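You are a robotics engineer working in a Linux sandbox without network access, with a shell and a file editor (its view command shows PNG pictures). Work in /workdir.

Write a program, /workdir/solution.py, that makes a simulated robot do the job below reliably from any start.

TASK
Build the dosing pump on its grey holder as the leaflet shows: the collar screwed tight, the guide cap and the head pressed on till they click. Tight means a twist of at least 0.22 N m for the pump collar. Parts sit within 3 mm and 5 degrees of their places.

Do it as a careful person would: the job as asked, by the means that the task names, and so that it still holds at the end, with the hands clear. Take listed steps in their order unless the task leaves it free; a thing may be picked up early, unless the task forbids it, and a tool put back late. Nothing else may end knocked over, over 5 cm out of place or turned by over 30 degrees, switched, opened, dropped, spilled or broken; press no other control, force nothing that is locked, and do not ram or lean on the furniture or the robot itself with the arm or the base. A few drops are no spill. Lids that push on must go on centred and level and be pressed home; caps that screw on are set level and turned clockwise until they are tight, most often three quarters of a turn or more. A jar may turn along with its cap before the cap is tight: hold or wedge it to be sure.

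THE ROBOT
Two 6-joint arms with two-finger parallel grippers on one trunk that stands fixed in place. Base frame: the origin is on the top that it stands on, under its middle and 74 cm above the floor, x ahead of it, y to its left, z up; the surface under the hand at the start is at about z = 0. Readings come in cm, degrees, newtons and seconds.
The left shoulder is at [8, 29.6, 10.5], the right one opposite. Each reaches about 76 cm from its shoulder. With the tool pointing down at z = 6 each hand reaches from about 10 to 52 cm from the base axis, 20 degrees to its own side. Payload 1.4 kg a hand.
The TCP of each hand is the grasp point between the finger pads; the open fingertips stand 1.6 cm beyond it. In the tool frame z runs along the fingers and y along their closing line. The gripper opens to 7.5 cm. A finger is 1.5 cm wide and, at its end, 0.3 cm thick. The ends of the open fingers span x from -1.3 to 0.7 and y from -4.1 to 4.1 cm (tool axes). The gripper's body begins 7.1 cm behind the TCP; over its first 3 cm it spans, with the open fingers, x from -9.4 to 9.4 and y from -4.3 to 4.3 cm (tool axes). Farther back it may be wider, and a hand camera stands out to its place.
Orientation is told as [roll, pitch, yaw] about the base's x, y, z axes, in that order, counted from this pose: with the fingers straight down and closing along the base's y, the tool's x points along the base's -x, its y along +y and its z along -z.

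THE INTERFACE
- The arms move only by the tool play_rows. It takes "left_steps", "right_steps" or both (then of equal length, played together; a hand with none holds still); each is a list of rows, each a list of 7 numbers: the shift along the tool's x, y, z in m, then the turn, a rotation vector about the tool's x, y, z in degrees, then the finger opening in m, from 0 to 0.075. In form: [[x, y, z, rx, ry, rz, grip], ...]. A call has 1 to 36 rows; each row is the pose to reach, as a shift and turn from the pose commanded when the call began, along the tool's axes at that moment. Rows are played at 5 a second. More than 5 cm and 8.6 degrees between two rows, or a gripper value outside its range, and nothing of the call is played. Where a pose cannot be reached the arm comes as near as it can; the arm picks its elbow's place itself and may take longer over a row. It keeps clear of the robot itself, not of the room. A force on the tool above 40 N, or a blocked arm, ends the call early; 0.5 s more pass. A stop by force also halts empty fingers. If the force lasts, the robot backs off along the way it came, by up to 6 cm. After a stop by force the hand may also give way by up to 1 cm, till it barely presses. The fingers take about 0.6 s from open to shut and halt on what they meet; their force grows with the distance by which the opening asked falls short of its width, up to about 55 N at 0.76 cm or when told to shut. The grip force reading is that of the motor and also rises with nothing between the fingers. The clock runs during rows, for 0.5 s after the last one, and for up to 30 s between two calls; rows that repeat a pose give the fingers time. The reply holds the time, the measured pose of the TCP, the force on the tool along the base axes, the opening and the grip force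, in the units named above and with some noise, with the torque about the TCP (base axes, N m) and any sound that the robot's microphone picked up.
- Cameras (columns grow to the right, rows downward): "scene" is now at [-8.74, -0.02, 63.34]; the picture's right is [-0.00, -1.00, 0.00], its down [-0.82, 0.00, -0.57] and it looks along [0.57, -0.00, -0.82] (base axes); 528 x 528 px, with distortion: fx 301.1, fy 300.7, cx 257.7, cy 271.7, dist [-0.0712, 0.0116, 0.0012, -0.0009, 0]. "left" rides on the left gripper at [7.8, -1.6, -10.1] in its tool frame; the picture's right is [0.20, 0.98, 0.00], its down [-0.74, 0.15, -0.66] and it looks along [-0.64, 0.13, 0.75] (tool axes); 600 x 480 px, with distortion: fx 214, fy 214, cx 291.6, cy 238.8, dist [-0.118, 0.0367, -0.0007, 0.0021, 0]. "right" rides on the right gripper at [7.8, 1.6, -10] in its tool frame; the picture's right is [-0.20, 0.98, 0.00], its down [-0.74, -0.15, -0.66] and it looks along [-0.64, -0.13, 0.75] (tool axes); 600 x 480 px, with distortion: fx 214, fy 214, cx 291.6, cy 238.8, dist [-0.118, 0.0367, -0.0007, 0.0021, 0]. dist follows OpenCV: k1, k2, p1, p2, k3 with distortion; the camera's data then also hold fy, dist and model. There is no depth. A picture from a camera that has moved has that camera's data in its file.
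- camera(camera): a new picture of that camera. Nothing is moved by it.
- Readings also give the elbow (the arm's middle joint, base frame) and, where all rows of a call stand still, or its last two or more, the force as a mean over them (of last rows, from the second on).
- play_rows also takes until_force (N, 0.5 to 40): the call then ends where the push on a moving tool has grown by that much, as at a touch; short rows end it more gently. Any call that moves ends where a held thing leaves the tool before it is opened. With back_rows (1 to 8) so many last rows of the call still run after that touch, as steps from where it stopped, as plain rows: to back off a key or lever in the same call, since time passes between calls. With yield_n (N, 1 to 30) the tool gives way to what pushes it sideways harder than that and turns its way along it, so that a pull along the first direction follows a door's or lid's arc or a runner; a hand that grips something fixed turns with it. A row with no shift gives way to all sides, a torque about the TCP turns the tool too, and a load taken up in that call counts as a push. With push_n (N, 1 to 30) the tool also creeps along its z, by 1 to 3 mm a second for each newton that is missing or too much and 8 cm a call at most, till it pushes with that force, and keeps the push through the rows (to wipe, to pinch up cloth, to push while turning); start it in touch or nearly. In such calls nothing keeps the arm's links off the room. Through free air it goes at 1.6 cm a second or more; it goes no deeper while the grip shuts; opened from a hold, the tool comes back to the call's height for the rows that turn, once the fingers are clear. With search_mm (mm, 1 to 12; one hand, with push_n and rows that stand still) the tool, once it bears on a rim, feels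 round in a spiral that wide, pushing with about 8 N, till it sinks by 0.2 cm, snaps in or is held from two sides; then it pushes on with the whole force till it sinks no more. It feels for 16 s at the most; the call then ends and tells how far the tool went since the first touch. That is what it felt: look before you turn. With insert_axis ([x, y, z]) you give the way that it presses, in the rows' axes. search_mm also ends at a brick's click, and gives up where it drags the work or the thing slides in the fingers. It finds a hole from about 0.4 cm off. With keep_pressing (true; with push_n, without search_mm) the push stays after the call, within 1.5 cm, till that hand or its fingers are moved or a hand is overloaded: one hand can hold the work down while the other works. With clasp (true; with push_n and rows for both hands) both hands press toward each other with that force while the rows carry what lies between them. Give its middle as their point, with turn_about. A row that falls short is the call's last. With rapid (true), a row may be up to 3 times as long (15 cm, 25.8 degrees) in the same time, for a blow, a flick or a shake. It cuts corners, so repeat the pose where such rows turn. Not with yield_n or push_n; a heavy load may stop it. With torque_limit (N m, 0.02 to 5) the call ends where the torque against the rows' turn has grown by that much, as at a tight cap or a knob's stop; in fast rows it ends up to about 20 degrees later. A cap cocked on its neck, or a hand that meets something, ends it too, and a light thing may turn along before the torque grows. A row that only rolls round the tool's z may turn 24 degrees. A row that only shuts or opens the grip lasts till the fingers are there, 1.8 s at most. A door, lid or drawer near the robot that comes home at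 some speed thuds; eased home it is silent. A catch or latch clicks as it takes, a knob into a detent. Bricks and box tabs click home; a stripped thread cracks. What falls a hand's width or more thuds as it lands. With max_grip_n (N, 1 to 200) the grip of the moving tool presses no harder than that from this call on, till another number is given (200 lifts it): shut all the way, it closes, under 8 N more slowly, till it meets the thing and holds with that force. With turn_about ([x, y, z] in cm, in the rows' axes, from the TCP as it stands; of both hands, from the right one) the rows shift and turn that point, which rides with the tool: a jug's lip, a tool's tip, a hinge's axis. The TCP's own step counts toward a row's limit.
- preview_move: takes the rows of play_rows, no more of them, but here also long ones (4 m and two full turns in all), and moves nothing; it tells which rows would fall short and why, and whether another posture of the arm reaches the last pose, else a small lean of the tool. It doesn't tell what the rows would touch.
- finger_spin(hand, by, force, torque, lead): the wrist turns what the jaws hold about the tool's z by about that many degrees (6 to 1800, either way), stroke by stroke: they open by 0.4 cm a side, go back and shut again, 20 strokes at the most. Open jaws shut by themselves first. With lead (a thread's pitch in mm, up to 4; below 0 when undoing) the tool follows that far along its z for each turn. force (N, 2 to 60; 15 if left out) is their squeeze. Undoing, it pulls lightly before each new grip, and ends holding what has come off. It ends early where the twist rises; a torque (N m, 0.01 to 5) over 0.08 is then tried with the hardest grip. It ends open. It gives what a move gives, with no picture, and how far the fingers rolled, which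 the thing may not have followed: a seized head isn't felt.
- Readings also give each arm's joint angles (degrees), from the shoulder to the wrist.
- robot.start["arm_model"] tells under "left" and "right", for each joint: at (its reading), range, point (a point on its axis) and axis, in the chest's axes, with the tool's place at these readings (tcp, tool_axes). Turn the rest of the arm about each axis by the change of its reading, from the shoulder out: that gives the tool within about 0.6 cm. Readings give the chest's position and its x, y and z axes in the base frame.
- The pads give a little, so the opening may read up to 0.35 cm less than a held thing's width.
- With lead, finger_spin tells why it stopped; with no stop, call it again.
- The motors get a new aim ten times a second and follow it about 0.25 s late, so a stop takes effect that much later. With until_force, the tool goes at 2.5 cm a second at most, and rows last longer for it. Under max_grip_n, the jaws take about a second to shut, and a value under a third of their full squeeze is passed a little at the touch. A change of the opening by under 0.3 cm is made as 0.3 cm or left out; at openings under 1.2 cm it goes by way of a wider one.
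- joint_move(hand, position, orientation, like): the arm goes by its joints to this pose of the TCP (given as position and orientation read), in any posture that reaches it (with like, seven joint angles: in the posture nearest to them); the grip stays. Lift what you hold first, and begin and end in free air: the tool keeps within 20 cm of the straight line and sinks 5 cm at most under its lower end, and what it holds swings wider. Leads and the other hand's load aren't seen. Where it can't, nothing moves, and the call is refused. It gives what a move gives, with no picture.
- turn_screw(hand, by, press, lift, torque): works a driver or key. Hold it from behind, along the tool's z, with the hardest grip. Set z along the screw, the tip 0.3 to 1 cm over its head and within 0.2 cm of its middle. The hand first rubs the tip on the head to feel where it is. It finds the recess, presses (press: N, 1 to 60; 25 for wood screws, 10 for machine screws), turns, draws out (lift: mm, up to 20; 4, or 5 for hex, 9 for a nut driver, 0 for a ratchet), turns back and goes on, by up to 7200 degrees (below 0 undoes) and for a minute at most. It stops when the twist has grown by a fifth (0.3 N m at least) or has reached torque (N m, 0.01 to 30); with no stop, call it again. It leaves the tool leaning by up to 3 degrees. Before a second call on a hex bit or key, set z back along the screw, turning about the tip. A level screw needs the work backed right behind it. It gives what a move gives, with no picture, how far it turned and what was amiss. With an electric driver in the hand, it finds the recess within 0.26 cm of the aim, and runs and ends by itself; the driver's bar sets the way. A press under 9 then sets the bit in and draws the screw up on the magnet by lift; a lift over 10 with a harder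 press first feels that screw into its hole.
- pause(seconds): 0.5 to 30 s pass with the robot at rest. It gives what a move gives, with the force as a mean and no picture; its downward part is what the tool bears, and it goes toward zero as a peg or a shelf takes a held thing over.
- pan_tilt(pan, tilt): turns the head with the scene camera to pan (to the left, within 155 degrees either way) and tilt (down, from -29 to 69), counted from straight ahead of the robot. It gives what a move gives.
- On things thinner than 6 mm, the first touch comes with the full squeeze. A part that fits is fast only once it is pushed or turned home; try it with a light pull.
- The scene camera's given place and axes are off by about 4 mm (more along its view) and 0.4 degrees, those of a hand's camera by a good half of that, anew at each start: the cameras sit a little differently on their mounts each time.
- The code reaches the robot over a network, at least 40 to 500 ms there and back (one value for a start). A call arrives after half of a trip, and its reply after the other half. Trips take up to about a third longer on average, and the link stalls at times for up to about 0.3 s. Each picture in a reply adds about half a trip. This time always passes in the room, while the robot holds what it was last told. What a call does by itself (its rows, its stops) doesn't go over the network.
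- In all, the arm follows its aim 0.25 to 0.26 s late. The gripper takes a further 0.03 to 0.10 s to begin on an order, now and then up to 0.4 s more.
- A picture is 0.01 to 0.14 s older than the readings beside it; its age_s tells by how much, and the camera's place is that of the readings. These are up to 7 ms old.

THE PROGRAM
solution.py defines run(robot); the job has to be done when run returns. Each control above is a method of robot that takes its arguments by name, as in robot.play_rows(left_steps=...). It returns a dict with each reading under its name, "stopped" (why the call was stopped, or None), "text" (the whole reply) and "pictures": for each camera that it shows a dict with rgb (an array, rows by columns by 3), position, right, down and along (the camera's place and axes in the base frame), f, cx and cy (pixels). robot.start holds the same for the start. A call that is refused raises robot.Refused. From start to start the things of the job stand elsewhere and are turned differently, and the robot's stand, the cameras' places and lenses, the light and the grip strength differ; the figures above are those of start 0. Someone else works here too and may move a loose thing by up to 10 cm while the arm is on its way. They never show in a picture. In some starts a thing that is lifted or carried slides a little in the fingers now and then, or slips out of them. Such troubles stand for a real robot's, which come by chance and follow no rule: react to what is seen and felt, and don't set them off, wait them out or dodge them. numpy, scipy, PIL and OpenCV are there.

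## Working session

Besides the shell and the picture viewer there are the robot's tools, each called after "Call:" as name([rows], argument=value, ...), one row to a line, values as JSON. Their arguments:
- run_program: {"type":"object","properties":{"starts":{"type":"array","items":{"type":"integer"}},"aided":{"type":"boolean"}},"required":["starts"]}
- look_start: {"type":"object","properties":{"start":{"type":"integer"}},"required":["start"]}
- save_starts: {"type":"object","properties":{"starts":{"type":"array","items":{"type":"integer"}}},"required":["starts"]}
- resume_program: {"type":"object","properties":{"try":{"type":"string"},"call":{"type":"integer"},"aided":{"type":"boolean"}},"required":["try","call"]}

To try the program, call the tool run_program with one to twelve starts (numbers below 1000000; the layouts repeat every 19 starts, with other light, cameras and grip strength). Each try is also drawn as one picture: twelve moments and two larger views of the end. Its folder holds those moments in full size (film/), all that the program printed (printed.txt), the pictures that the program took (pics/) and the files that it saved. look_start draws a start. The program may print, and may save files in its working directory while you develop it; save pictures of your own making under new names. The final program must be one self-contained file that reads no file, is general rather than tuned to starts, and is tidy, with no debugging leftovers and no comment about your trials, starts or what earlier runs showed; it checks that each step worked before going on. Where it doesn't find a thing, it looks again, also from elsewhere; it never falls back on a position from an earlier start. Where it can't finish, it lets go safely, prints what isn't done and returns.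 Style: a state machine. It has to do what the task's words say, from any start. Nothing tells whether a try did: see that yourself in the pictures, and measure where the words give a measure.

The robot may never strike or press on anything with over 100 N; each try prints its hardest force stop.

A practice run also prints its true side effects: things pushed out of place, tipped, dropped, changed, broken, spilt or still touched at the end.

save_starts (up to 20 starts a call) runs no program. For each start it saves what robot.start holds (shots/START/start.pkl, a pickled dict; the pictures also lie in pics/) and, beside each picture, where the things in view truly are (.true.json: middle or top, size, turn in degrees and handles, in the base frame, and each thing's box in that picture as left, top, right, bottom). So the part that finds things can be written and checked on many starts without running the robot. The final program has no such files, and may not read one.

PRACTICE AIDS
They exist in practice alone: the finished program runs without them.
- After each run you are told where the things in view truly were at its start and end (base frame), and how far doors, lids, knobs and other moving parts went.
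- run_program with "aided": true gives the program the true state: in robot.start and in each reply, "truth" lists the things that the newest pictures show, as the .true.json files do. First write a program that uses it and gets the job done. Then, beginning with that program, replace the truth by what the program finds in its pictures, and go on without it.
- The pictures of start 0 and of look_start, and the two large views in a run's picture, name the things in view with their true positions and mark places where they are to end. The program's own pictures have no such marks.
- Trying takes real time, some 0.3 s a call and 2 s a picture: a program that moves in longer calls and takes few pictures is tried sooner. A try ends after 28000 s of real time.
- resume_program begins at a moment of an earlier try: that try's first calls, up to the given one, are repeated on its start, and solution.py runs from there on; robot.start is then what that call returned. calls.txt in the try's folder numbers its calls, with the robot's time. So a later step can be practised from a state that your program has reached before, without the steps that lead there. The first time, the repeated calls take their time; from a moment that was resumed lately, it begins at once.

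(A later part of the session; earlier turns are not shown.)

```bash
cd /workdir; cat src/c_sight.py
```

```text
# ---------------------------------------------------------------- pictures

PAINTS = ("wood", "grey", "black", "white", "pale", "steel", "red", "blue", "hand")
NOTHING = -1
SWELL = {"ball": 1.5, "spring": 2.0}


def ramp(x, low, high):
    return np.clip((x - low) / (high - low), 0.0, 1.0)


def blur(image, pixels):
    return cv2.GaussianBlur(np.asarray(image, np.float32), (0, 0), pixels)


def ripple_of(colour):
    light = colour.mean(-1)
    return blur(np.abs(light - blur(light, 1.5)), 1.2)


def sample(image, uv):
    uv = np.asarray(uv, np.float32)
    flat = uv.reshape(-1, 2)
    width = 1024
    padded = np.resize(flat, (-(-len(flat) // width) * width, 2)).reshape(-1, width, 2)
    got = cv2.remap(image, padded, None, cv2.INTER_LINEAR, borderMode=cv2.BORDER_REPLICATE)
    return got.reshape((-1,) + image.shape[2:])[:len(flat)].reshape(uv.shape[:-1] + image.shape[2:])


def paint_match(paint, colour):
    """How well colours (1, 1, 1 is the table's) fit a paint, from 0 to 1."""
    r, g, b = colour[..., 0], colour[..., 1], colour[..., 2]
    light = (r + g + b) / 3
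    warm, rosy = (r - b) / (light + 0.05), (r - g) / (light + 0.05)
    if paint == "red":
        return ramp(rosy, 0.6, 1.1) * ramp((g - b) / (light + 0.05), 0.3, 0.15)
    if paint == "blue":
        return ramp(-warm, 0.35, 0.7)
    if paint == "wood":
        return ramp(warm, 0.25, 0.55) * ramp((g - b) / (light + 0.05), 0.06, 0.16)
    plain = ramp(np.abs(warm), 0.5, 0.25)
    if paint == "black":
        return ramp(light, 0.6, 0.35) * ramp(np.abs(r - b), 0.25, 0.12)
    if paint in ("grey", "hand"):
        return plain * ramp(light, 1.35, 1.1)
    if paint == "white":
        return plain * ramp(light, 0.5, 0.8)
    return ramp(np.ptp(colour, axis=-1) / (light + 0.05), 0.9, 0.45)


class View:
    """One picture with its lens, its colours scaled by the table's, and its camera's pose."""

    def __init__(self, picture, table_points):
        self.f = np.array([picture["f"], picture.get("fy", picture["f"])])
        self.centre = np.array([picture["cx"], picture["cy"]])
        self.dist = np.array(picture.get("dist", np.zeros(5)), float)
        axes = np.column_stack([picture["right"], picture["down"], picture["along"]])
        self.stated = self.pose = Pose(picture["position"], squared_up(axes))
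        rgb = cv2.GaussianBlur(np.asarray(picture["rgb"], np.float32), (0, 0), 0.6)
        self.size = np.array(rgb.shape[1::-1])
        self.hidden = np.zeros(rgb.shape[:2], np.float32)
        self.colour = rgb / self._table_colour(rgb, table_points)
        self.ripple = ripple_of(self.colour)

    def _table_colour(self, rgb, table_points):
        uv = self.project(table_points)
        seen = sample(rgb, uv[self.shows(uv)]) if self.shows(uv).sum() > 30 else rgb[::8, ::8].reshape(-1, 3)
        light = seen.mean(1)
        plain = seen[(np.ptp(seen, axis=1) < 0.25 * light) & (light > 0.6 * np.percentile(light, 75))]
        return np.median(plain if len(plain) else seen, axis=0).astype(np.float32)

    def project(self, points):
        c = self.pose.to_local(points)
        x, y = np.moveaxis(c[..., :2] / np.maximum(c[..., 2:], 1e-3), -1, 0)
        r2 = np.minimum(x * x + y * y, 9.0)
        k1, k2, p1, p2, k3 = self.dist
        gain = 1 + r2 * (k1 + r2 * (k2 + r2 * k3))
        u = x * gain + 2 * p1 * x * y + p2 * (r2 + 2 * x * x)
        v = y * gain + p1 * (r2 + 2 * y * y) + 2 * p2 * x * y
        return np.where(c[..., 2:] > 0.5, np.stack([u, v], -1) * self.f + self.centre, -1e4)

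    def rays(self, uv):
        lens = np.array([[self.f[0], 0, self.centre[0]], [0, self.f[1], self.centre[1]], [0, 0, 1]])
        xy = cv2.undistortPointsIter(np.asarray(uv, float).reshape(-1, 1, 2), lens, self.dist, None, None,
                                     (cv2.TERM_CRITERIA_COUNT, 20, 0)).reshape(-1, 2)
        return unit(np.c_[xy, np.ones(len(xy))]) @ self.pose.R.T

    def hide(self, body):
        self.hidden[silhouette(self, body.clouds, 2)] = 1

    def shows(self, uv, margin=3):
        inside = ((uv >= margin) & (uv < self.size - 1 - margin)).all(-1)
        return inside & (sample(self.hidden, uv) < 0.5)


class Body:
    traced = True

    def __init__(self, name, pose, solids=None):
        self.name, self.pose, self.solids = name, pose, solids or SHAPES[name]

    @property
    def clouds(self):
        return [self.pose.to_world(surface_points([solid])) for solid in self.solids]


class Fingers(Body):
    """The fingers that ride with a hand camera; they only hide things."""

    name, traced = "fingers", False

    def __init__(self, view, mount, opening):
        self.view, self.offset, self.solids = view, mount.inverse(), finger_solids(opening) + [GRIPPER]

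    @property
    def pose(self):
        return self.view.pose * self.offset


def cast(bodies, eye, rays):
    """For each ray the distance, body index, paint index and face of what it meets first."""
    far = np.full(len(rays), np.inf)
    who, paint, face = (np.full(len(rays), NOTHING) for _ in range(3))
    for i, body in enumerate(bodies):
        for j, solid in enumerate(body.solids):
            frame = body.pose * solid.frame
            t, side = solid.cast(frame.to_local(eye), rays @ frame.R)
            nearer = t < far
            far[nearer], who[nearer], paint[nearer] = t[nearer], i, PAINTS.index(solid.paint)
            face[nearer] = 100 * j + side[nearer]
    return far, who, paint, face


class Outline:
    """The visible contour points of bodies in a view, with the paints on their two sides."""

    def __init__(self, view, bodies, spacing=3.0):
        eye = view.pose.p
        points, tangents, owner, solid_of = [], [], [], []
        for i, body in enumerate(bodies):
            for j, solid in enumerate(body.solids if body.traced else ()):
                frame = body.pose * solid.frame
                step = spacing * np.linalg.norm(frame.p - eye) / view.f[0]
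                p, t = solid.edges(frame.to_local(eye), step)
                points.append(frame.to_world(p))
                tangents.append(t @ frame.R.T)
                owner.append(np.full(len(p), i))
                solid_of.append(np.full(len(p), j))
        self.points, self.owner, self.solid = np.vstack(points), np.concatenate(owner), np.concatenate(solid_of)
        tangents = np.vstack(tangents)
        self.uv = view.project(self.points)
        along = unit(view.project(self.points + 0.01 * tangents) - self.uv)
        self.normal = np.c_[along[:, 1], -along[:, 0]]
        self.across = unit(np.cross(tangents, self.points - eye))
        flip = ((view.project(self.points + 0.01 * self.across) - self.uv) * self.normal).sum(1) < 0
        self.across[flip] *= -1
        self.keep(view.shows(self.uv))
        self._sort_sides(view, bodies)

    def keep(self, mask):
        for name, value in vars(self).items():
            setattr(self, name, value[mask])

    def of(self, owner):
        self.keep(self.owner == owner)
        return self

    def _sort_sides(self, view, bodies):
        """Drop hidden points and mere creases; turn the normals to point away from the owner."""
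        eye = view.pose.p
        reach = np.linalg.norm(self.points - eye, axis=1)

        def beside(pixels):
            return cast(bodies, eye, unit(self.points - eye + self.across * (pixels * reach / view.f[0])[:, None]))

        a, b = beside(-0.01), beside(0.01)
        gap_a, gap_b = np.minimum(a[0] - reach, 99), np.minimum(b[0] - reach, 99)
        own_a = (a[1] == self.owner) & (np.abs(gap_a) < 0.35)
        own_b = (b[1] == self.owner) & (np.abs(gap_b) < 0.35)
        swap = own_b & ~(own_a & (a[3] // 100 == self.solid))
        self.normal[swap] *= -1
        self.across[swap] *= -1
        self.inner, self.outer = np.where(swap, b[2], a[2]), np.where(swap, a[2], b[2])
        solid_inside = np.where(swap, b[3], a[3]) // 100
        gap_outside = np.where(swap, gap_a, gap_b)
        contour = (gap_outside > 0.6) | ((self.inner != self.outer) & (gap_outside > -0.35))
        clear = (beside(-1.5)[2] == self.inner) & (beside(1.5)[2] == self.outer)
        self.keep((own_a | own_b) & (solid_inside == self.solid) & contour & clear & (self.inner != PAINTS.index("pale")))

    def plausibility(self, inside, outside):
        """How well colours on the two sides of candidate edges (points by candidates) fit the paints."""
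        score = np.ones(inside.shape[:2], np.float32)
        brighter = inside.mean(-1) - outside.mean(-1)
        for inner, outer in set(zip(self.inner, self.outer)):
            rows = (self.inner == inner) & (self.outer == outer)
            paint, behind = PAINTS[inner], PAINTS[outer] if outer != NOTHING else None
            s = paint_match(paint, inside[rows])
            if behind is not None:
                s = s * paint_match(behind, outside[rows])
            if paint == behind:
                s = s * 0.6 * ramp(brighter[rows], 0.0, 0.05)
            elif paint in ("wood", "red", "blue"):
                s = s * (1 - paint_match(paint, outside[rows]))
            elif paint in ("black", "hand"):
                s = s * ramp(-brighter[rows], 0.0, 0.1)
            elif paint == "grey" and behind is None:
                s = s * 0.6 * ramp(-brighter[rows], 0.0, 0.1)
            elif paint == "white":
                s = s * (0.25 + 0.75 * ramp(brighter[rows], 0.0, 0.05))
            score[rows] = s
        return score

    def measure(self, view, span):
        """Offset along each normal to the likeliest edge within span pixels, and its weight."""
        offsets = np.arange(-span - 2.5, span + 2.6, 0.5)
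        line = self.uv[:, None] + offsets[:, None] * self.normal[:, None]
        side = self.normal[:, None, ::-1] * [1, -1]
        colour = sum(sample(view.colour, line + k * side) for k in (-1, 0, 1)) / 3
        slope = np.linalg.norm(colour[:, 5:-3] - colour[:, 3:-5], axis=-1)
        left, mid, right = slope[:, :-2], slope[:, 1:-1], slope[:, 2:]
        places = offsets[5:-5]
        score = self.plausibility(colour[:, 1:-9], colour[:, 9:-1]) * mid / (mid + 0.08)
        score *= (mid >= left) & (mid > right) & (mid > 0.025)
        clear = sample(view.hidden, line[:, 5:-5]) < 0.5
        sharp = ramp(mid, 0.05, 0.13) * clear * (score > 0)
        outermost = np.cumprod(1 - 0.8 * np.c_[sharp[:, 1:], 0 * sharp[:, 0]][:, ::-1], axis=1)[:, ::-1]
        score *= np.where(self.inner[:, None] == PAINTS.index("steel"), sharp * outermost, clear)
        best = (score * np.exp(-0.5 * (places / (span + 0.5)) ** 2)).argmax(1)
        rows = np.arange(len(best))
        l, m, r = left[rows, best], mid[rows, best], right[rows, best]
        return places[best] + 0.25 * (l - r) / np.minimum(l - 2 * m + r, -1e-6), score[rows, best]

    def roughening(self, view, uv):
        """How much rougher the picture is inside than outside of places on a steel outline (points by places)."""
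        inside, outside = (sample(view.ripple, uv + pixels * self.normal[:, None]) for pixels in (-2.5, 4))
        return (inside - outside) / (inside + outside + 0.006) * (self.inner[:, None] == PAINTS.index("steel"))

    def best_shift(self, view, span):
        """The shift in the picture, up to span pixels, at which the whole outline fits best."""
        best = np.zeros(2)
        for reach, step in ((span, 2.0), (2.0, 1.0)) if len(self.uv) else ():
            ticks = np.arange(-reach, reach + 0.1, step)
            shifts = best + np.array(list(itertools.product(ticks, ticks)))
            uv = self.uv[:, None] + shifts
            inside = sample(view.colour, uv - 2 * self.normal[:, None])
            outside = sample(view.colour, uv + 2 * self.normal[:, None])
            contrast = np.linalg.norm(inside - outside, axis=-1)
            score = (self.plausibility(inside, outside) * contrast / (contrast + 0.2) + 2 * self.roughening(view, uv)).mean(0)
            best = shifts[(score * (1 - 0.1 * (shifts ** 2).sum(1) / span ** 2)).argmax()]
        return best


class Prior:
    """A belief about a pose, alone or relative to another item's, with its spread in given axes.

    The spread of the shift is that of the pivot, a point in the item's own frame.
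    """

    def __init__(self, item, pose, shift, twist, axes=None, parent=None, pivot=(0, 0, 0)):
        self.item, self.pose, self.parent, self.pivot = item, pose, parent, Pose(pivot)
        self.axes = np.eye(3) if axes is None else axes
        self.weights = 1 / np.r_[np.broadcast_to(shift, 3), np.radians(np.broadcast_to(twist, 3))]

    def rows(self, slot):
        base = self.parent.pose if self.parent else Pose()
        weigh = self.weights[:, None] * np.kron(np.eye(2), (base.R @ self.axes).T)
        jacobian, now = np.zeros((6, 6 * len(slot))), self.item.pose * self.pivot
        for item, sign in ((self.item, 1), (self.parent, -1)):
            if item in slot:
                carry = np.eye(6)
                carry[:3, 3:] = np.cross(np.eye(3), now.p - item.pose.p).T
                jacobian[:, slot[item]] = sign * weigh @ carry
        return jacobian, weigh @ now.step_to(base * self.pose * self.pivot)


def without_swell(rows, root, pixels):
    """Weighted equations of an outline that, as a whole, may look some pixels too wide or too narrow."""
    total = root @ root + 1e-9
    rows = (rows - (1 - 1 / np.sqrt(1 + pixels ** 2 * total)) * (root ** 2 @ rows) / total) * root[:, None]
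    return rows[:, :-1], rows[:, -1]


def fit(views, bodies, priors, spans=(6, 4, 2.5, 2), shifts=None):
    """Move the views and bodies that have priors until the outlines lie on the pictures' edges.

    shifts gives first guesses, as pixels for (view, body). Returns for each (view, body) the
    share of its outline that was found and how many points that outline has.
    """
    items = list(dict.fromkeys(prior.item for prior in priors))
    slot = {item: slice(6 * i, 6 * i + 6) for i, item in enumerate(items)}
    support = {}
    for span in ((0,) if shifts else ()) + tuple(spans):
        marks = []
        for view in views:
            o = Outline(view, bodies)
            if not len(o.uv):
                continue
            if span:
                offset, weight = o.measure(view, span)
            else:
                guess = np.array([shifts.get((view, bodies[i]), (np.nan, np.nan)) for i in o.owner])
                offset, weight = np.nan_to_num((guess * o.normal).sum(1)), np.isfinite(guess[:, 0]) * 0.2
            local = np.zeros_like(o.points)
            for i, body in enumerate(bodies):
                local[o.owner == i] = body.pose.to_local(o.points[o.owner == i])
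            marks.append((view, o, local, o.uv + offset[:, None] * o.normal, weight))
        for _ in range(4):
            blocks = [prior.rows(slot) for prior in priors]
            for view, o, local, goal, weight in marks:
                for i, body in enumerate(bodies):
                    mine = o.owner == i
                    if not mine.any():
                        support[view, body] = (0.0, 0)
                        continue
                    points = body.pose.to_world(local[mine])
                    uv = view.project(points)
                    miss = ((goal[mine] - uv) * o.normal[mine]).sum(1)
                    moved = view.project(points[:, None] + 1e-3 * np.eye(3)) - uv[:, None]
                    pull = (moved * o.normal[mine, None]).sum(-1) * 1e3
                    jacobian = np.zeros((len(points), 6 * len(items)))
                    for item, sign in ((body, 1), (view, -1)):
                        if item in slot:
                            jacobian[:, slot[item]] = sign * np.c_[pull, np.cross(points - item.pose.p, pull)]
                    scale = 0.3 * span if span else 50.0
                    root = np.sqrt(weight[mine] / (1 + (miss / scale) ** 2)) / 0.8
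                    blocks.append(without_swell(np.c_[jacobian, miss], root, SWELL.get(body.name, 0.3)))
                    support[view, body] = (np.mean((np.abs(miss) < 1.0) & (weight[mine] > 0.12)), int(mine.sum()))
            jacobian, miss = np.vstack([b[0] for b in blocks]), np.concatenate([b[1] for b in blocks])
            step = np.linalg.solve(jacobian.T @ jacobian, jacobian.T @ miss)
            for item in items:
                item.pose = item.pose.stepped(step[slot[item]])
    return support
```

```bash
cd /workdir; cat src/d_find.py
```

```text
# ---------------------------------------------------------------- finding things

# A paint's colour on a wall and on a top, where the table's is 1, 1, 1.
LOOKS = np.array([{
    "wood": ((0.65, 0.42, 0.3), (1.05, 0.68, 0.42)), "grey": ((0.6, 0.62, 0.66), (0.8, 0.83, 0.88)),
    "black": ((0.3, 0.3, 0.3), (0.3, 0.3, 0.3)), "white": ((1.05, 1.05, 1.05), (1.42, 1.42, 1.42)),
    "pale": ((1.22, 1.22, 1.22), (1.4, 1.4, 1.4)), "steel": ((0.78, 0.78, 0.78), (0.95, 0.95, 0.95)),
    "red": ((0.95, 0.22, 0.25), (1.3, 0.33, 0.37)), "blue": ((0.25, 0.55, 0.88), (0.45, 0.82, 1.27)),
    "hand": ((0.3, 0.3, 0.3), (0.3, 0.3, 0.3))}[paint] for paint in PAINTS])
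COLOURED, PLAIN = ("collar", "cap", "head", "cage"), ("piston", "barrel", "gasket", "spring", "ball")
SURE, LIKELY = 0.72, 0.48
BENCH_LOW, BENCH_HIGH = np.array([2.0, -42.0]), np.array([58.0, 42.0])
SPOTS = np.stack(np.meshgrid(*map(np.arange, BENCH_LOW, BENCH_HIGH, (0.4, 0.4)), [0.0], indexing="ij"), -1)[:, :, 0]
LEAFLET = [Hull("white", [(x, y, z) for x, z in ((0, 0), (11.5, 27), (15, 0)) for y in (-21, 21)])]


def surface_points(solids):
    return np.vstack([s.frame.to_world(s.edges(np.array([70.0, 50.0, 9.0]), 1.2)[0]) if not isinstance(s, Hull)
                      else s.corners for s in solids])


def silhouette(view, clouds, margin):
    """A mask of the convex outlines of some clouds of points, grown by margin pixels."""
    mask = np.zeros(view.size[::-1], np.uint8)
    for cloud in clouds:
        uv = view.project(cloud)
        uv = uv[uv[:, 0] > -9e3].astype(np.int32)
        if len(uv):
            cv2.fillConvexPoly(mask, cv2.convexHull(uv), 1)
    return cv2.dilate(mask, cv2.getStructuringElement(cv2.MORPH_ELLIPSE, (2 * margin + 1,) * 2)) > 0


def on_table(view, uv, height=0.0):
    """The points at some height that pixels show; far off for those that look upwards."""
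    rays = view.rays(uv)
    return view.pose.p + rays * ((height - view.pose.p[2]) / np.minimum(rays[:, 2], -1e-3))[:, None]


def within_bench(points, margin=0.0):
    return ((points[..., :2] > BENCH_LOW - margin) & (points[..., :2] < BENCH_HIGH + margin)).all(-1)


def find_leaflet(view):
    """The leaflet, by its foot: a long line beyond which the picture turns bright. None if there is none."""
    light = view.colour.mean(-1)

    def brightening(pose, across):
        x, y = np.meshgrid([0.7, -0.6, -1.2, -1.8], across)
        seen = sample(light, view.project(pose.to_world(np.stack([x, y, 0 * x], -1))))
        return seen[:, 0] - seen[:, 1:].max(1)

    lines = [Pose((x, 0, 0), about_z(yaw)) for x in np.arange(40, 64, 0.4) for yaw in range(-12, 13)]
    steps = [np.percentile(brightening(line, np.arange(-18, 18.1, 1.0)), 30) for line in lines]
    line, step = lines[np.argmax(steps)], max(steps)
    if step < 0.03:
        return None
    across = np.arange(-40, 40.1, 0.5)
    middle = across[np.convolve(ramp(brightening(line, across), 0, step) - 0.5, np.ones(85), "same").argmax()]
    return Body("leaflet", line * Pose((-0.8, middle, 0)), LEAFLET)


def features(ratio, steel=0.0):
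    """How a picture, scaled by its ground, departs from it: in colour and in fine ripple."""
    return np.dstack([blur(ratio, 0.7) - 1, 7 * np.maximum(ripple_of(ratio) + steel - 0.012, 0)]).astype(np.float32)


class Template:
    """A shape drawn into a small box of a view."""

    def __init__(self, view, body, low, high):
        grid = np.stack(np.meshgrid(*map(np.arange, low, high)), -1)
        rays = view.rays(grid)
        far, _, self.paint, _ = (a.reshape(grid.shape[:2]) for a in cast([body], view.pose.p, rays))
        points = rays.reshape(grid.shape[:2] + (3,)) * np.minimum(far, 1e3)[..., None]
        down, right = (np.diff(points, axis=axis, prepend=0, append=0) for axis in (0, 1))
        steps = [np.where(np.linalg.norm(a, axis=-1, keepdims=True) < np.linalg.norm(b, axis=-1, keepdims=True), a, b)
                 for a, b in ((down[:-1], down[1:]), (right[:, :-1], right[:, 1:]))]
        top = np.abs(unit(np.cross(*steps))[..., 2:])
        self.colour = LOOKS[self.paint, 0] * (1 - top) + LOOKS[self.paint, 1] * top
        self.window = cv2.dilate((self.paint != NOTHING).astype(np.float32), np.ones((3, 3)), iterations=4)

    def features(self, ground):
        ratio = np.where(self.paint[..., None] == NOTHING, 1.0, self.colour / ground)
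        return features(blur(ratio, 0.8), 0.06 * blur(self.paint == PAINTS.index("steel"), 1.0))


class Sighting(NamedTuple):
    score: float
    body: Body


class Foreground:
    """What a view shows in front of the table, the boards and the leaflet, where no clouds of points hide it."""

    PAD = 200

    def __init__(self, view, clouds, boards, sheets):
        self.view, colour = view, view.colour
        self.open = ~silhouette(view, clouds, 3)
        coarse = np.stack(np.meshgrid(*[np.arange(1.5, size, 4) for size in view.size]), -1)
        near = within_bench(on_table(view, coarse), 12.0).reshape(coarse.shape[:2])
        self.open &= cv2.resize(near.astype(np.uint8), tuple(view.size), interpolation=cv2.INTER_NEAREST) > 0
        light = colour.mean(-1)
        plain = (np.ptp(colour, axis=-1) < 0.25 * light) & (light > 0.5)
        self.bare = ~silhouette(view, boards + sheets, 3)
        inner = np.ones((7, 7), bool)
        board = ndimage.binary_erosion(silhouette(view, boards, 0), inner[2:, 2:])
        sheet = ndimage.binary_erosion(silhouette(view, sheets, 0), inner)
        sheet &= ndimage.binary_erosion(plain & (light > 0.75), inner[4:, 4:])
        self.grounds, self.features = [], np.zeros(colour.shape[:2] + (4,), np.float32)
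        for area, typical in ((self.bare, plain), (board, paint_match("wood", colour) > 0.5), (sheet, plain)):
            usual = area & typical & self.open
            if usual.sum() > 100:
                self.features[area] = features(self._over_ground(usual))[area]
                self.grounds.append((area, np.median(colour[usual], axis=0)))

    def _over_ground(self, usual):
        """The picture divided by the smooth colour of some of its pixels, odd ones left out."""
        colour, weight = self.view.colour, usual
        mean = np.r_[np.median(colour[usual], axis=0), 1.0].astype(np.float32)
        for tolerance in (0.2, 0.1, 0.1):
            small = cv2.resize(np.dstack([colour, np.ones_like(usual)]) * weight[..., None], None, fx=0.25, fy=0.25,
                               interpolation=cv2.INTER_AREA)
            small = cv2.resize(blur(small, 2.5) + 0.02 * blur(small, 8.0) + 1e-4 * mean, tuple(self.view.size))
            ratio = colour / small[..., :3] * small[..., 3:]
            weight = usual & (np.abs(ratio.mean(-1) - 1) < tolerance)
        return ratio

    def close(self, body):
        """Leave out a body that has been recognised."""
        self.open &= ~silhouette(self.view, body.clouds, 1)

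    def tiles(self, paint, size):
        """Middles of the squares of the picture in which something of a paint may be."""
        colour = self.view.colour
        fitting = paint_match(paint, colour) > 0.7 if paint in ("red", "blue", "wood") else np.ptp(colour, axis=-1) < 0.3
        rows, columns = np.nonzero(fitting & self.open & (np.linalg.norm(self.features, axis=-1) > 0.17))
        squares, counts = np.unique(np.c_[columns, rows] // size, axis=0, return_counts=True)
        return squares[counts > 5] * size + size // 2

    def _padded(self, image):
        return cv2.copyMakeBorder(image, *[self.PAD] * 4, cv2.BORDER_CONSTANT)

    def _box(self, corner, shape):
        return tuple(slice(first + self.PAD, first + self.PAD + size) for first, size in zip(corner[::-1], shape))

    def _scores(self, template, corner, span, layers):
        """How well the template fits, from 0 to 1, at each shift up to span pixels."""
        box = self._box(corner - span, np.add(template.window.shape, 2 * span))
        sums = np.zeros((4, 2 * span + 1, 2 * span + 1))
        for weight, seen, ground in layers:
            if weight[box].any():
                expected = template.features(ground)
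                sums += [cv2.matchTemplate(image, kernel, cv2.TM_CCORR) for image, kernel in (
                    (seen[box], expected), ((seen[box] ** 2).sum(-1), template.window),
                    (weight[box], (expected ** 2).sum(-1)), (weight[box], np.float32(template.paint != NOTHING)))]
        shared, there, wanted, shown = np.maximum(sums, 1e-3)
        likeness = shared / np.sqrt((there + 0.002 * template.window.sum()) * wanted)
        return likeness * ramp(shared / wanted, 0.1, 0.5) * ramp(shown / (template.paint != NOTHING).sum(), 0.15, 0.75) ** 0.5

    def likeness(self, name, stance, spots, span=22):
        """How much the picture looks like a shape with its middle over each spot, and how much of that it shows."""
        view, layers = self.view, []
        for area, ground in self.grounds:
            weight = np.float32(area & self.open)
            layers.append([self._padded(weight), self._padded(self.features * weight[..., None]), ground])
        points = stance.to_world(surface_points(SHAPES[name]))
        lift, scores = UP * (points[:, 2].max() / 2), self._padded(np.zeros(self.open.shape, np.float32))
        for pixel in self.tiles(SHAPES[name][0].paint, 2 * span):
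            spot = on_table(view, pixel, lift[2])[0] - lift
            uv = view.project(points + spot)
            low, high = np.floor(uv.min(0)).astype(int) - 4, np.ceil(uv.max(0)).astype(int) + 5
            if within_bench(spot, 12.0) and (high - low).max() < 170:
                template = Template(view, Body(name, stance.shifted(spot)), low, high)
                scores[self._box(pixel - span, (2 * span + 1,) * 2)] = self._scores(template, low, span, layers)
        uv = view.project(spots + lift)
        shown = sample(blur(self.open, 2.0), uv) * view.shows(uv)
        return sample(scores, uv + self.PAD) * shown, shown

    def contours(self, name, spots):
        """The same by edges alone, for an upright round shape whose colour says little."""
        view, body = self.view, Body(name, Pose())
        dy, dx = np.gradient(blur(np.log(view.colour.mean(-1) + 0.02), 0.6))
        grain = blur(np.dstack([dy * dy - dx * dx, -2 * dx * dy]) / (dx * dx + dy * dy + 0.008 ** 2)[..., None], 0.8)
        grain = np.float32(np.dstack([grain, np.ones_like(dx)]) * self.open[..., None])
        away = (spots - view.pose.p) * [1, 1, 0]
        bands = np.round(4 * np.log(np.maximum(np.linalg.norm(away, axis=-1), 5))) * view.shows(view.project(spots + 5 * UP))
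        score, shown = np.zeros((2,) + bands.shape)
        for band in np.unique(bands[bands > 0]):
            eye, here = np.array([-np.exp(band / 4), 0, view.pose.p[2]]), bands == band
            points, tangents = map(np.vstack, zip(*[solid.edges(eye, 0.9) for solid in body.solids]))
            aside = 0.03 * unit(np.cross(tangents, points - eye))
            depths = [cast([body], eye, unit(points + side - eye))[0] for side in (aside, -aside)]
            near, far = np.sort(depths, axis=0) - np.linalg.norm(points - eye, axis=1)
            rim, ahead = (np.abs(near) < 0.4) & (far > 1), unit(away[here])
            axes = np.stack([ahead, np.cross(UP, ahead), 0 * ahead + UP], 1)
            points = spots[here, None] + points[rim] @ axes
            uv = view.project(points)
            u, v = np.moveaxis(unit(view.project(points + 0.05 * tangents[rim] @ axes) - uv), -1, 0)
            seen = sample(grain, uv) * view.shows(uv)[..., None]
            score[here] = 1.35 * (seen[..., 0] * (u * u - v * v) + seen[..., 1] * 2 * u * v).mean(1)
            shown[here] = seen[..., 2].mean(1)
        return score, shown

    def close_strangers(self):
        """Leave out the coloured things that are left, and tell their centres, radii and heights."""
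        view, things = self.view, []
        colour, eye = view.colour, view.pose.p
        vivid = self.open & self.bare & (np.ptp(colour, axis=-1) > 0.6 * colour.mean(-1) + 0.1)
        self.open &= ~ndimage.binary_dilation(vivid, iterations=4)
        for hue in range(3):
            labels, count = ndimage.label(ndimage.binary_closing(vivid & (colour.argmax(-1) == hue), iterations=2))
            for label in np.flatnonzero(np.bincount(labels.ravel())[1:] > 20) + 1:
                spots = on_table(view, np.argwhere(labels == label)[:, ::-1]) - eye
                ranges, angles = np.hypot(*spots.T[:2]), np.arctan2(spots[:, 1], spots[:, 0])
                radius = np.ptp(angles) * ranges.min() / 2 + 0.2
                centre = eye + about_z(np.degrees(angles.min() + angles.max()) / 2)[:, 0] * (ranges.min() + radius)
                height = eye[2] * (1 - (ranges.min() + radius) / ranges.max())
                if radius < 6 and within_bench(centre, 4.0):
                    things.append((centre, radius + 0.6, 1.3 * height + 1.0))
        return things


def uppermost(view, axis):
    """What a view down the barrel shows last put into it, by the colours along some circles."""
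    def circles(height, radii):
        angle = np.linspace(0, 2 * np.pi, 72, endpoint=False)
        around = np.reshape(radii, (-1, 1, 1)) * np.c_[np.cos(angle), np.sin(angle), 0 * angle]
        return sample(view.colour, view.project(axis + height * UP + around))

    def red_share(colour):
        return np.mean(colour[..., 0] - colour[..., 1] > 0.17 * colour.mean(-1))

    rim = circles(MOUTH, 1.69)
    white, cage = np.median(rim), red_share(circles(4.6, 1.0)) > 0.6
    across = circles(7.6, np.arange(0.85, 1.56, 0.05)).mean(-1) / white
    valleys = np.maximum(np.minimum.accumulate(across), np.minimum.accumulate(across[::-1])[::-1])
    coils = np.median((across - valleys).max(0)) > 0.12
    if red_share(rim) > 0.15 or coils and not cage:
        return "blocked"
    if cage:
        return "spring" if coils else "cage"
    return "ball" if np.median(circles(3.5, 0.55)) < 0.6 * white else "nothing"


def radius_of(name):
    return np.linalg.norm(surface_points(SHAPES[name][:1])[:, :2], axis=1).max()


def height_of(name):
    return surface_points(SHAPES[name])[:, 2].max()


def stances(name):
    """The ways in which a shape may stand, as poses with its middle over the origin."""
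    return [Pose((0, 0, 0), about_z(yaw)) for yaw in range(0, 360, 15 if name == "head" else 360)]


def locate(grounds, name, spots, free):
    """The free spot at which the views agree best that a shape is."""
    best = Sighting(0.0, None)
    for stance in stances(name):
        by_edges = name == "barrel"
        scores, shown = np.swapaxes([ground.contours(name, spots) if by_edges else ground.likeness(name, stance, spots)
                                     for ground in grounds], 0, 1)
        nearby, shown = ndimage.maximum_filter([scores, shown], (1, 1, 3, 3)).sum(1)
        merit = (0.9 * nearby + 0.1 * scores.sum(0)) / np.maximum(shown, min(len(grounds), 2)) * free
        at = np.unravel_index(merit.argmax(), merit.shape)
        if merit[at] > best.score:
            best = Sighting(merit[at], Body(name, stance.shifted(spots[at])))
    return best
```

```bash
cd /workdir; cat src/e_arms.py
```

```text
# ---------------------------------------------------------------- the arms

TABLE_POINTS = np.array(list(itertools.product(np.arange(10, 50, 1.5), np.arange(-32, 30, 1.5), [0.0])))


class Setback(Exception):
    """A step did not go as planned."""


class Link:
    """The robot and its newest readings."""

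    def __init__(self, robot):
        self.robot, self.reading, self.clicked = robot, robot.start, False

    def call(self, control, **arguments):
        try:
            reply = getattr(self.robot, control)(**arguments)
        except self.robot.Refused as refusal:
            raise Setback(f"{control} was refused: {refusal}") from refusal
        if "left_position" in reply:
            self.reading = reply
        self.clicked |= any(line.startswith("heard") and ("snap" in line or "click" in line) for line in reply["text"].splitlines())
        return reply

    def view(self, camera):
        view = View(self.call("camera", camera=camera)["pictures"][camera], TABLE_POINTS)
        view.camera = camera
        return view


class Chain:
    """The joints of one arm as the robot's own model gives them."""

    def __init__(self, model, chest):
        self.used = [i for i, (low, high) in enumerate(model["range"]) if high > low]
        self.zero, self.range = (np.array(model[key])[self.used] for key in ("at", "range"))
        self.points = np.array(model["point"])[self.used] + chest
        self.axes = unit(np.array(model["axis"])[self.used])
        self.end = Pose(np.add(model["tcp"], chest), squared_up(np.transpose(model["tool_axes"])))

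    def frames(self, q):
        """The tool's pose, and a point and the axis of each joint."""
        link, points, axes = Pose(), [], []
        for angle, point, axis in zip(np.radians(q - self.zero), self.points, self.axes):
            points.append(link.to_world(point))
            axes.append(link.R @ axis)
            rotation = turn(axis * angle)
            link = link * Pose(point - rotation @ point, rotation)
        return link * self.end, np.array(points), np.array(axes)

    def tool(self, q):
        return self.frames(q)[0]

    def jacobian(self, q):
        tool, points, axes = self.frames(q)
        return tool, np.vstack([np.cross(axes, tool.p - points).T, axes.T])

    def solve(self, pose, seed=None):
        """Joint angles, whatever their ranges, that give the pose or come near it."""
        if seed is None:
            swing = bearing(pose.p - self.points[0]) - bearing(self.end.p - self.points[0])
            seed = self.zero + np.eye(6)[0] * self.axes[0, 2] * wrap(swing)
        q, weights = np.array(seed, float), np.array([1, 1, 1, 20, 20, 20.0])
        for _ in range(25):
            tool, jacobian = self.jacobian(q)
            miss, jacobian = tool.step_to(pose) * weights, jacobian * weights[:, None]
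            if np.linalg.norm(miss) < 2e-3:
                break
            step = np.linalg.solve(jacobian.T @ jacobian + 0.5 * np.eye(6), jacobian.T @ miss)
            q += np.degrees(step * min(1, 0.5 / np.abs(step).max()))
        return q


def eased(count):
    """Shares of a way, for so many rows, that begin and end gently."""
    t = np.arange(1, count + 1) / count
    return (t + t * t * (3 - 2 * t)) / 2


class Arm:
    """One arm with its camera. Poses are true ones, as far as pictures have corrected the readings."""

    # Degrees by which each joint trails its command: unloaded, and for each cm of lever that the hand's weight has.
    FRICTION = np.array([0.33, 0.03, 0.07, 0.72, 0.47, 0.5])
    LOAD_FRICTION = np.array([0.0, 0.035, 0.035, 0.038, 0.0, 0.0])
    SAG = np.array([0.0, -0.08, -0.16, -0.05, 0.0, 0.0])
    STIFFNESS = np.array([80.0, 80.0, 80.0, 10.0, 10.0, 10.0])
    WIDEST = 7.5

    def __init__(self, link, hand):
        self.link, self.hand = link, hand
        start = link.reading
        self.chain = Chain(start["arm_model"][hand], start["chest position"])
        self.offsets, self.base_shift, self.drift = np.zeros(6), np.zeros(3), np.zeros(6)
        self.learnt = np.zeros(6)
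        self.command, self.grip = self.read_pose, min(self.opening, self.WIDEST)
        self.mount = self.command.inverse() * View(start["pictures"][hand], TABLE_POINTS).stated

    @property
    def read_pose(self):
        return Pose(self.link.reading[f"{self.hand}_position"], tool_axes(*self.link.reading[f"{self.hand}_orientation"]))

    @property
    def opening(self):
        return self.link.reading[f"{self.hand}_opening"]

    @property
    def q(self):
        return self.chain.solve(self.read_pose, np.array(self.link.reading[f"{self.hand}_joint angles"])[self.chain.used])

    @property
    def pose(self):
        return self.pose_at(self.q)

    def pose_at(self, q):
        return self.chain.tool(q + self.offsets).shifted(self.base_shift).stepped(self.drift)

    @property
    def lag(self):
        """How far friction holds each joint from its command."""
        q = self.q
        return self.chain.solve(self.command, q) - q - self.SAG

    def friction(self, q):
        tool, pivots, axes = self.chain.frames(q)
        levers = (np.cross(tool.to_world([0, 0, -10]) - pivots, UP) * axes).sum(1)
        return self.FRICTION + self.LOAD_FRICTION * np.abs(levers) + np.clip(self.learnt, -0.25, 0.35)

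    def joints_for(self, pose, seed=None, margin=2.5):
        """The joint readings at a pose, or None if it is out of reach."""
        q = self.chain.solve(pose.stepped(-self.drift).shifted(-self.base_shift), seed) - self.offsets
        low, high = self.chain.range.T
        there = np.abs(self.pose_at(q).step_to(pose)).max() < 0.003
        return q if there and (q > low + margin).all() and (q < high - margin).all() else None

    def reaches(self, pose, rise):
        """Whether the tool gets to a pose, and to some way above it, with room to spare."""
        postures = (self.joints_for(pose.shifted(UP * z), margin=4.0) for z in (0, rise))
        return all(q is not None and self.own_room(q) > 0 for q in postures)

    def own_room(self, q):
        """How far the open hand is from where the robot stops it for its own base and upper arm."""
        tool, (base, shoulder, elbow, *_), _ = self.chain.frames(q)
        return min(cKDTree(np.linspace(a, b, 12)).query(tool.to_world(OPEN_HAND))[0].min() - keep
                   for a, b, keep in ((base * [1, 1, 0], base + 4 * UP, 8.2), (shoulder, elbow, 6.0)))

    def heading_to(self, point):
        return bearing(point - self.chain.points[0])

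    def look(self):
        view = self.link.view(self.hand)
        view.joints, view.pose = self.q, self.pose * self.mount
        view.fingers = Fingers(view, self.mount, self.opening)
        return view

    def trust(self, view):
        """Take over where a fitted picture says that the hand is."""
        self.drift = np.zeros(6)
        self.drift = self.pose_at(view.joints).step_to(view.pose * self.mount.inverse())

    def find_mount(self):
        """Find how the camera sits on the hand, from the fingers in its picture."""
        view = self.look()
        view.pose, view.hidden[int(0.6 * view.size[1]):] = self.mount, 1
        fingers = Body("fingers", Pose(), finger_solids(self.opening))
        shifts = {(view, fingers): Outline(view, [fingers]).best_shift(view, 12)}
        fit([view], [fingers], [Prior(view, self.mount, 0.3, 0.25)], (4, 3, 2, 2), shifts)
        self.mount = view.pose

    def calibrate(self, views, landmark):
        """Find the joints' offsets from pictures that were fitted to a landmark."""
        def misses(x):
            self.offsets, self.base_shift = x[:6], x[6:]
            rows = [x / np.r_[np.full(6, 3.0), 0.5, 0.5, 0.15]]
            for view in views:
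                error = self.pose_at(view.joints) * self.mount * view.pose.inverse()
                rows += [(error.to_world(landmark) - landmark) / 0.12, np.degrees(turn_vector(error.R)) / 0.35]
            return np.concatenate(rows)

        self.drift = np.zeros(6)
        return np.abs(misses(least_squares(misses, np.zeros(9), loss="soft_l1", diff_step=1e-3, x_scale=1.0).x)).max()

    def anchor(self):
        """Command the pose that is read. Rows count from the command, which a stop leaves unknown."""
        pose, reading = self.read_pose, self.link.reading
        with contextlib.suppress(Setback):
            self.link.call("joint_move", hand=self.hand, position=reading[f"{self.hand}_position"],
                           orientation=reading[f"{self.hand}_orientation"], like=reading[f"{self.hand}_joint angles"])
            self.command = pose

    def play(self, aims, **options):
        """Play rows through the aims, which are poses as the robot reads them."""
        for first in range(0, len(aims), 36):
            chunk, start = aims[first:first + 36], self.command
            steps = [self.command.inverse() * aim for aim in chunk]
            rows = [np.r_[s.p / 100, np.degrees(turn_vector(s.R)), self.grip / 100].tolist() for s in steps]
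            reply = self.link.call("play_rows", **{f"{self.hand}_steps": rows}, **options)
            if reply["stopped"] or "out of reach" in reply["text"]:
                self.command = self.read_pose
                self.anchor()
                if not reply["stopped"] and min(np.linalg.norm(p - chunk[-1].p) for p in (start.p, self.command.p)) > 2.0:
                    raise Setback(f"the {self.hand} arm fell short")
                break
            self.command = chunk[-1]
        return reply

    def follow(self, path, hold=2, load=None, **options):
        """Move through joint readings, each command leading its joint by what friction takes.

        load is a force, in newtons, that the tool is to put on what it touches at the end.
        """
        here, way, aims = self.q, np.zeros(6), []
        lag = np.clip(self.lag, -self.friction(here) - 0.6, self.friction(here) + 0.6)
        stuck = np.where(np.abs(path[-1] - here) < 0.8, lag, 0)
        for q in path:
            moved = np.abs(q - here) > 0.1
            way, here = np.where(moved, np.sign(q - here), way), np.where(moved, q, here)
            aims.append(here + self.SAG + np.where(way, way * np.maximum(self.friction(q), way * stuck), 0.5 * lag))
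        if load is not None:
            aims.append(aims[-1] + np.degrees(self.chain.jacobian(here)[1][:3].T @ load / 100 / self.STIFFNESS))
        reply = self.play(self._spaced(aims) + [self.chain.tool(aims[-1])] * hold, **options)
        if load is None and not options and not reply["stopped"]:
            self.learnt += 0.15 * np.clip(way * self.lag - self.friction(here), -0.4, 0.4) * np.abs(way)
        return reply

    def move(self, path, **options):
        """Follow a path in free air. Near its own body the robot may have bent the last command unannounced."""
        if (np.abs(self.lag) > self.friction(self.q) + 0.7).any():
            self.anchor()
        return self.follow(path, **options)

    def _spaced(self, aims):
        poses, last = [], self.chain.solve(self.command, self.q)
        for q in aims:
            step = self.chain.tool(last).step_to(self.chain.tool(q))
            count = int(max(np.linalg.norm(step[:3]) / 4.6, np.degrees(np.linalg.norm(step[3:])) / 8.0)) + 1
            poses += [self.chain.tool(last + (q - last) * (i + 1) / count) for i in range(count)]
            last = q
        return poses

    def line(self, goal, pace):
        """Joint readings along the straight way to a pose, pace cm apart."""
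        start, q, path = self.pose, self.q, []
        step = start.step_to(goal)
        length = max(np.linalg.norm(step[:3]), np.degrees(np.linalg.norm(step[3:])) / 4)
        for share in eased(int(length / pace) + 2):
            q = self.joints_for(start.stepped(step * share), q, margin=1.2)
            if q is None:
                raise Setback(f"the {self.hand} hand cannot reach {np.round(goal.p)}")
            path.append(q)
        return path

    def slide(self, goal, pace=1.5, **options):
        return self.move(self.line(goal, pace), **options)

    def rise(self, height):
        return self.slide(self.pose.shifted(UP * height))

    def nudge(self, point, goal, axes, joints, **options):
        """Bring a point of the tool frame to a goal, along some base axes and by some joints alone."""
        q, here = self.q, self.pose.to_world(point)
        _, pivots, directions = self.chain.frames(q + self.offsets)
        levers = np.cross(directions, here - pivots).T[np.ix_(axes, joints)]
        step = np.zeros(6)
        step[joints] = np.degrees(np.linalg.pinv(levers) @ (goal - here)[axes])
        return self.move([q + step * share for share in eased(int(np.abs(step).max() / 0.5) + 1)], **options)

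    def trim(self, point, goal):
        """Take out what friction has left of a sideways miss, with the wrist, whose levers are short."""
        for _ in range(4):
            if np.linalg.norm((self.pose.to_world(point) - goal)[:2]) > 0.055:
                self.nudge(point, goal, [0, 1], [3, 4, 5])

    def settle(self, goal):
        """Take out what is left of a miss of the tool's place."""
        for _ in range(3):
            if abs(self.pose.p[2] - goal.p[2]) > 0.2:
                self.nudge(np.zeros(3), goal.p, [2], [1])
        if np.linalg.norm((self.pose.p - goal.p)[:2]) > 0.12:
            self.trim(np.zeros(3), goal.p)

    def set_grip(self, opening, force=None):
        self.grip = float(np.clip(opening, 0.0, self.WIDEST))
        return self.play([self.command] * 2, **({"max_grip_n": force} if force else {}))
```

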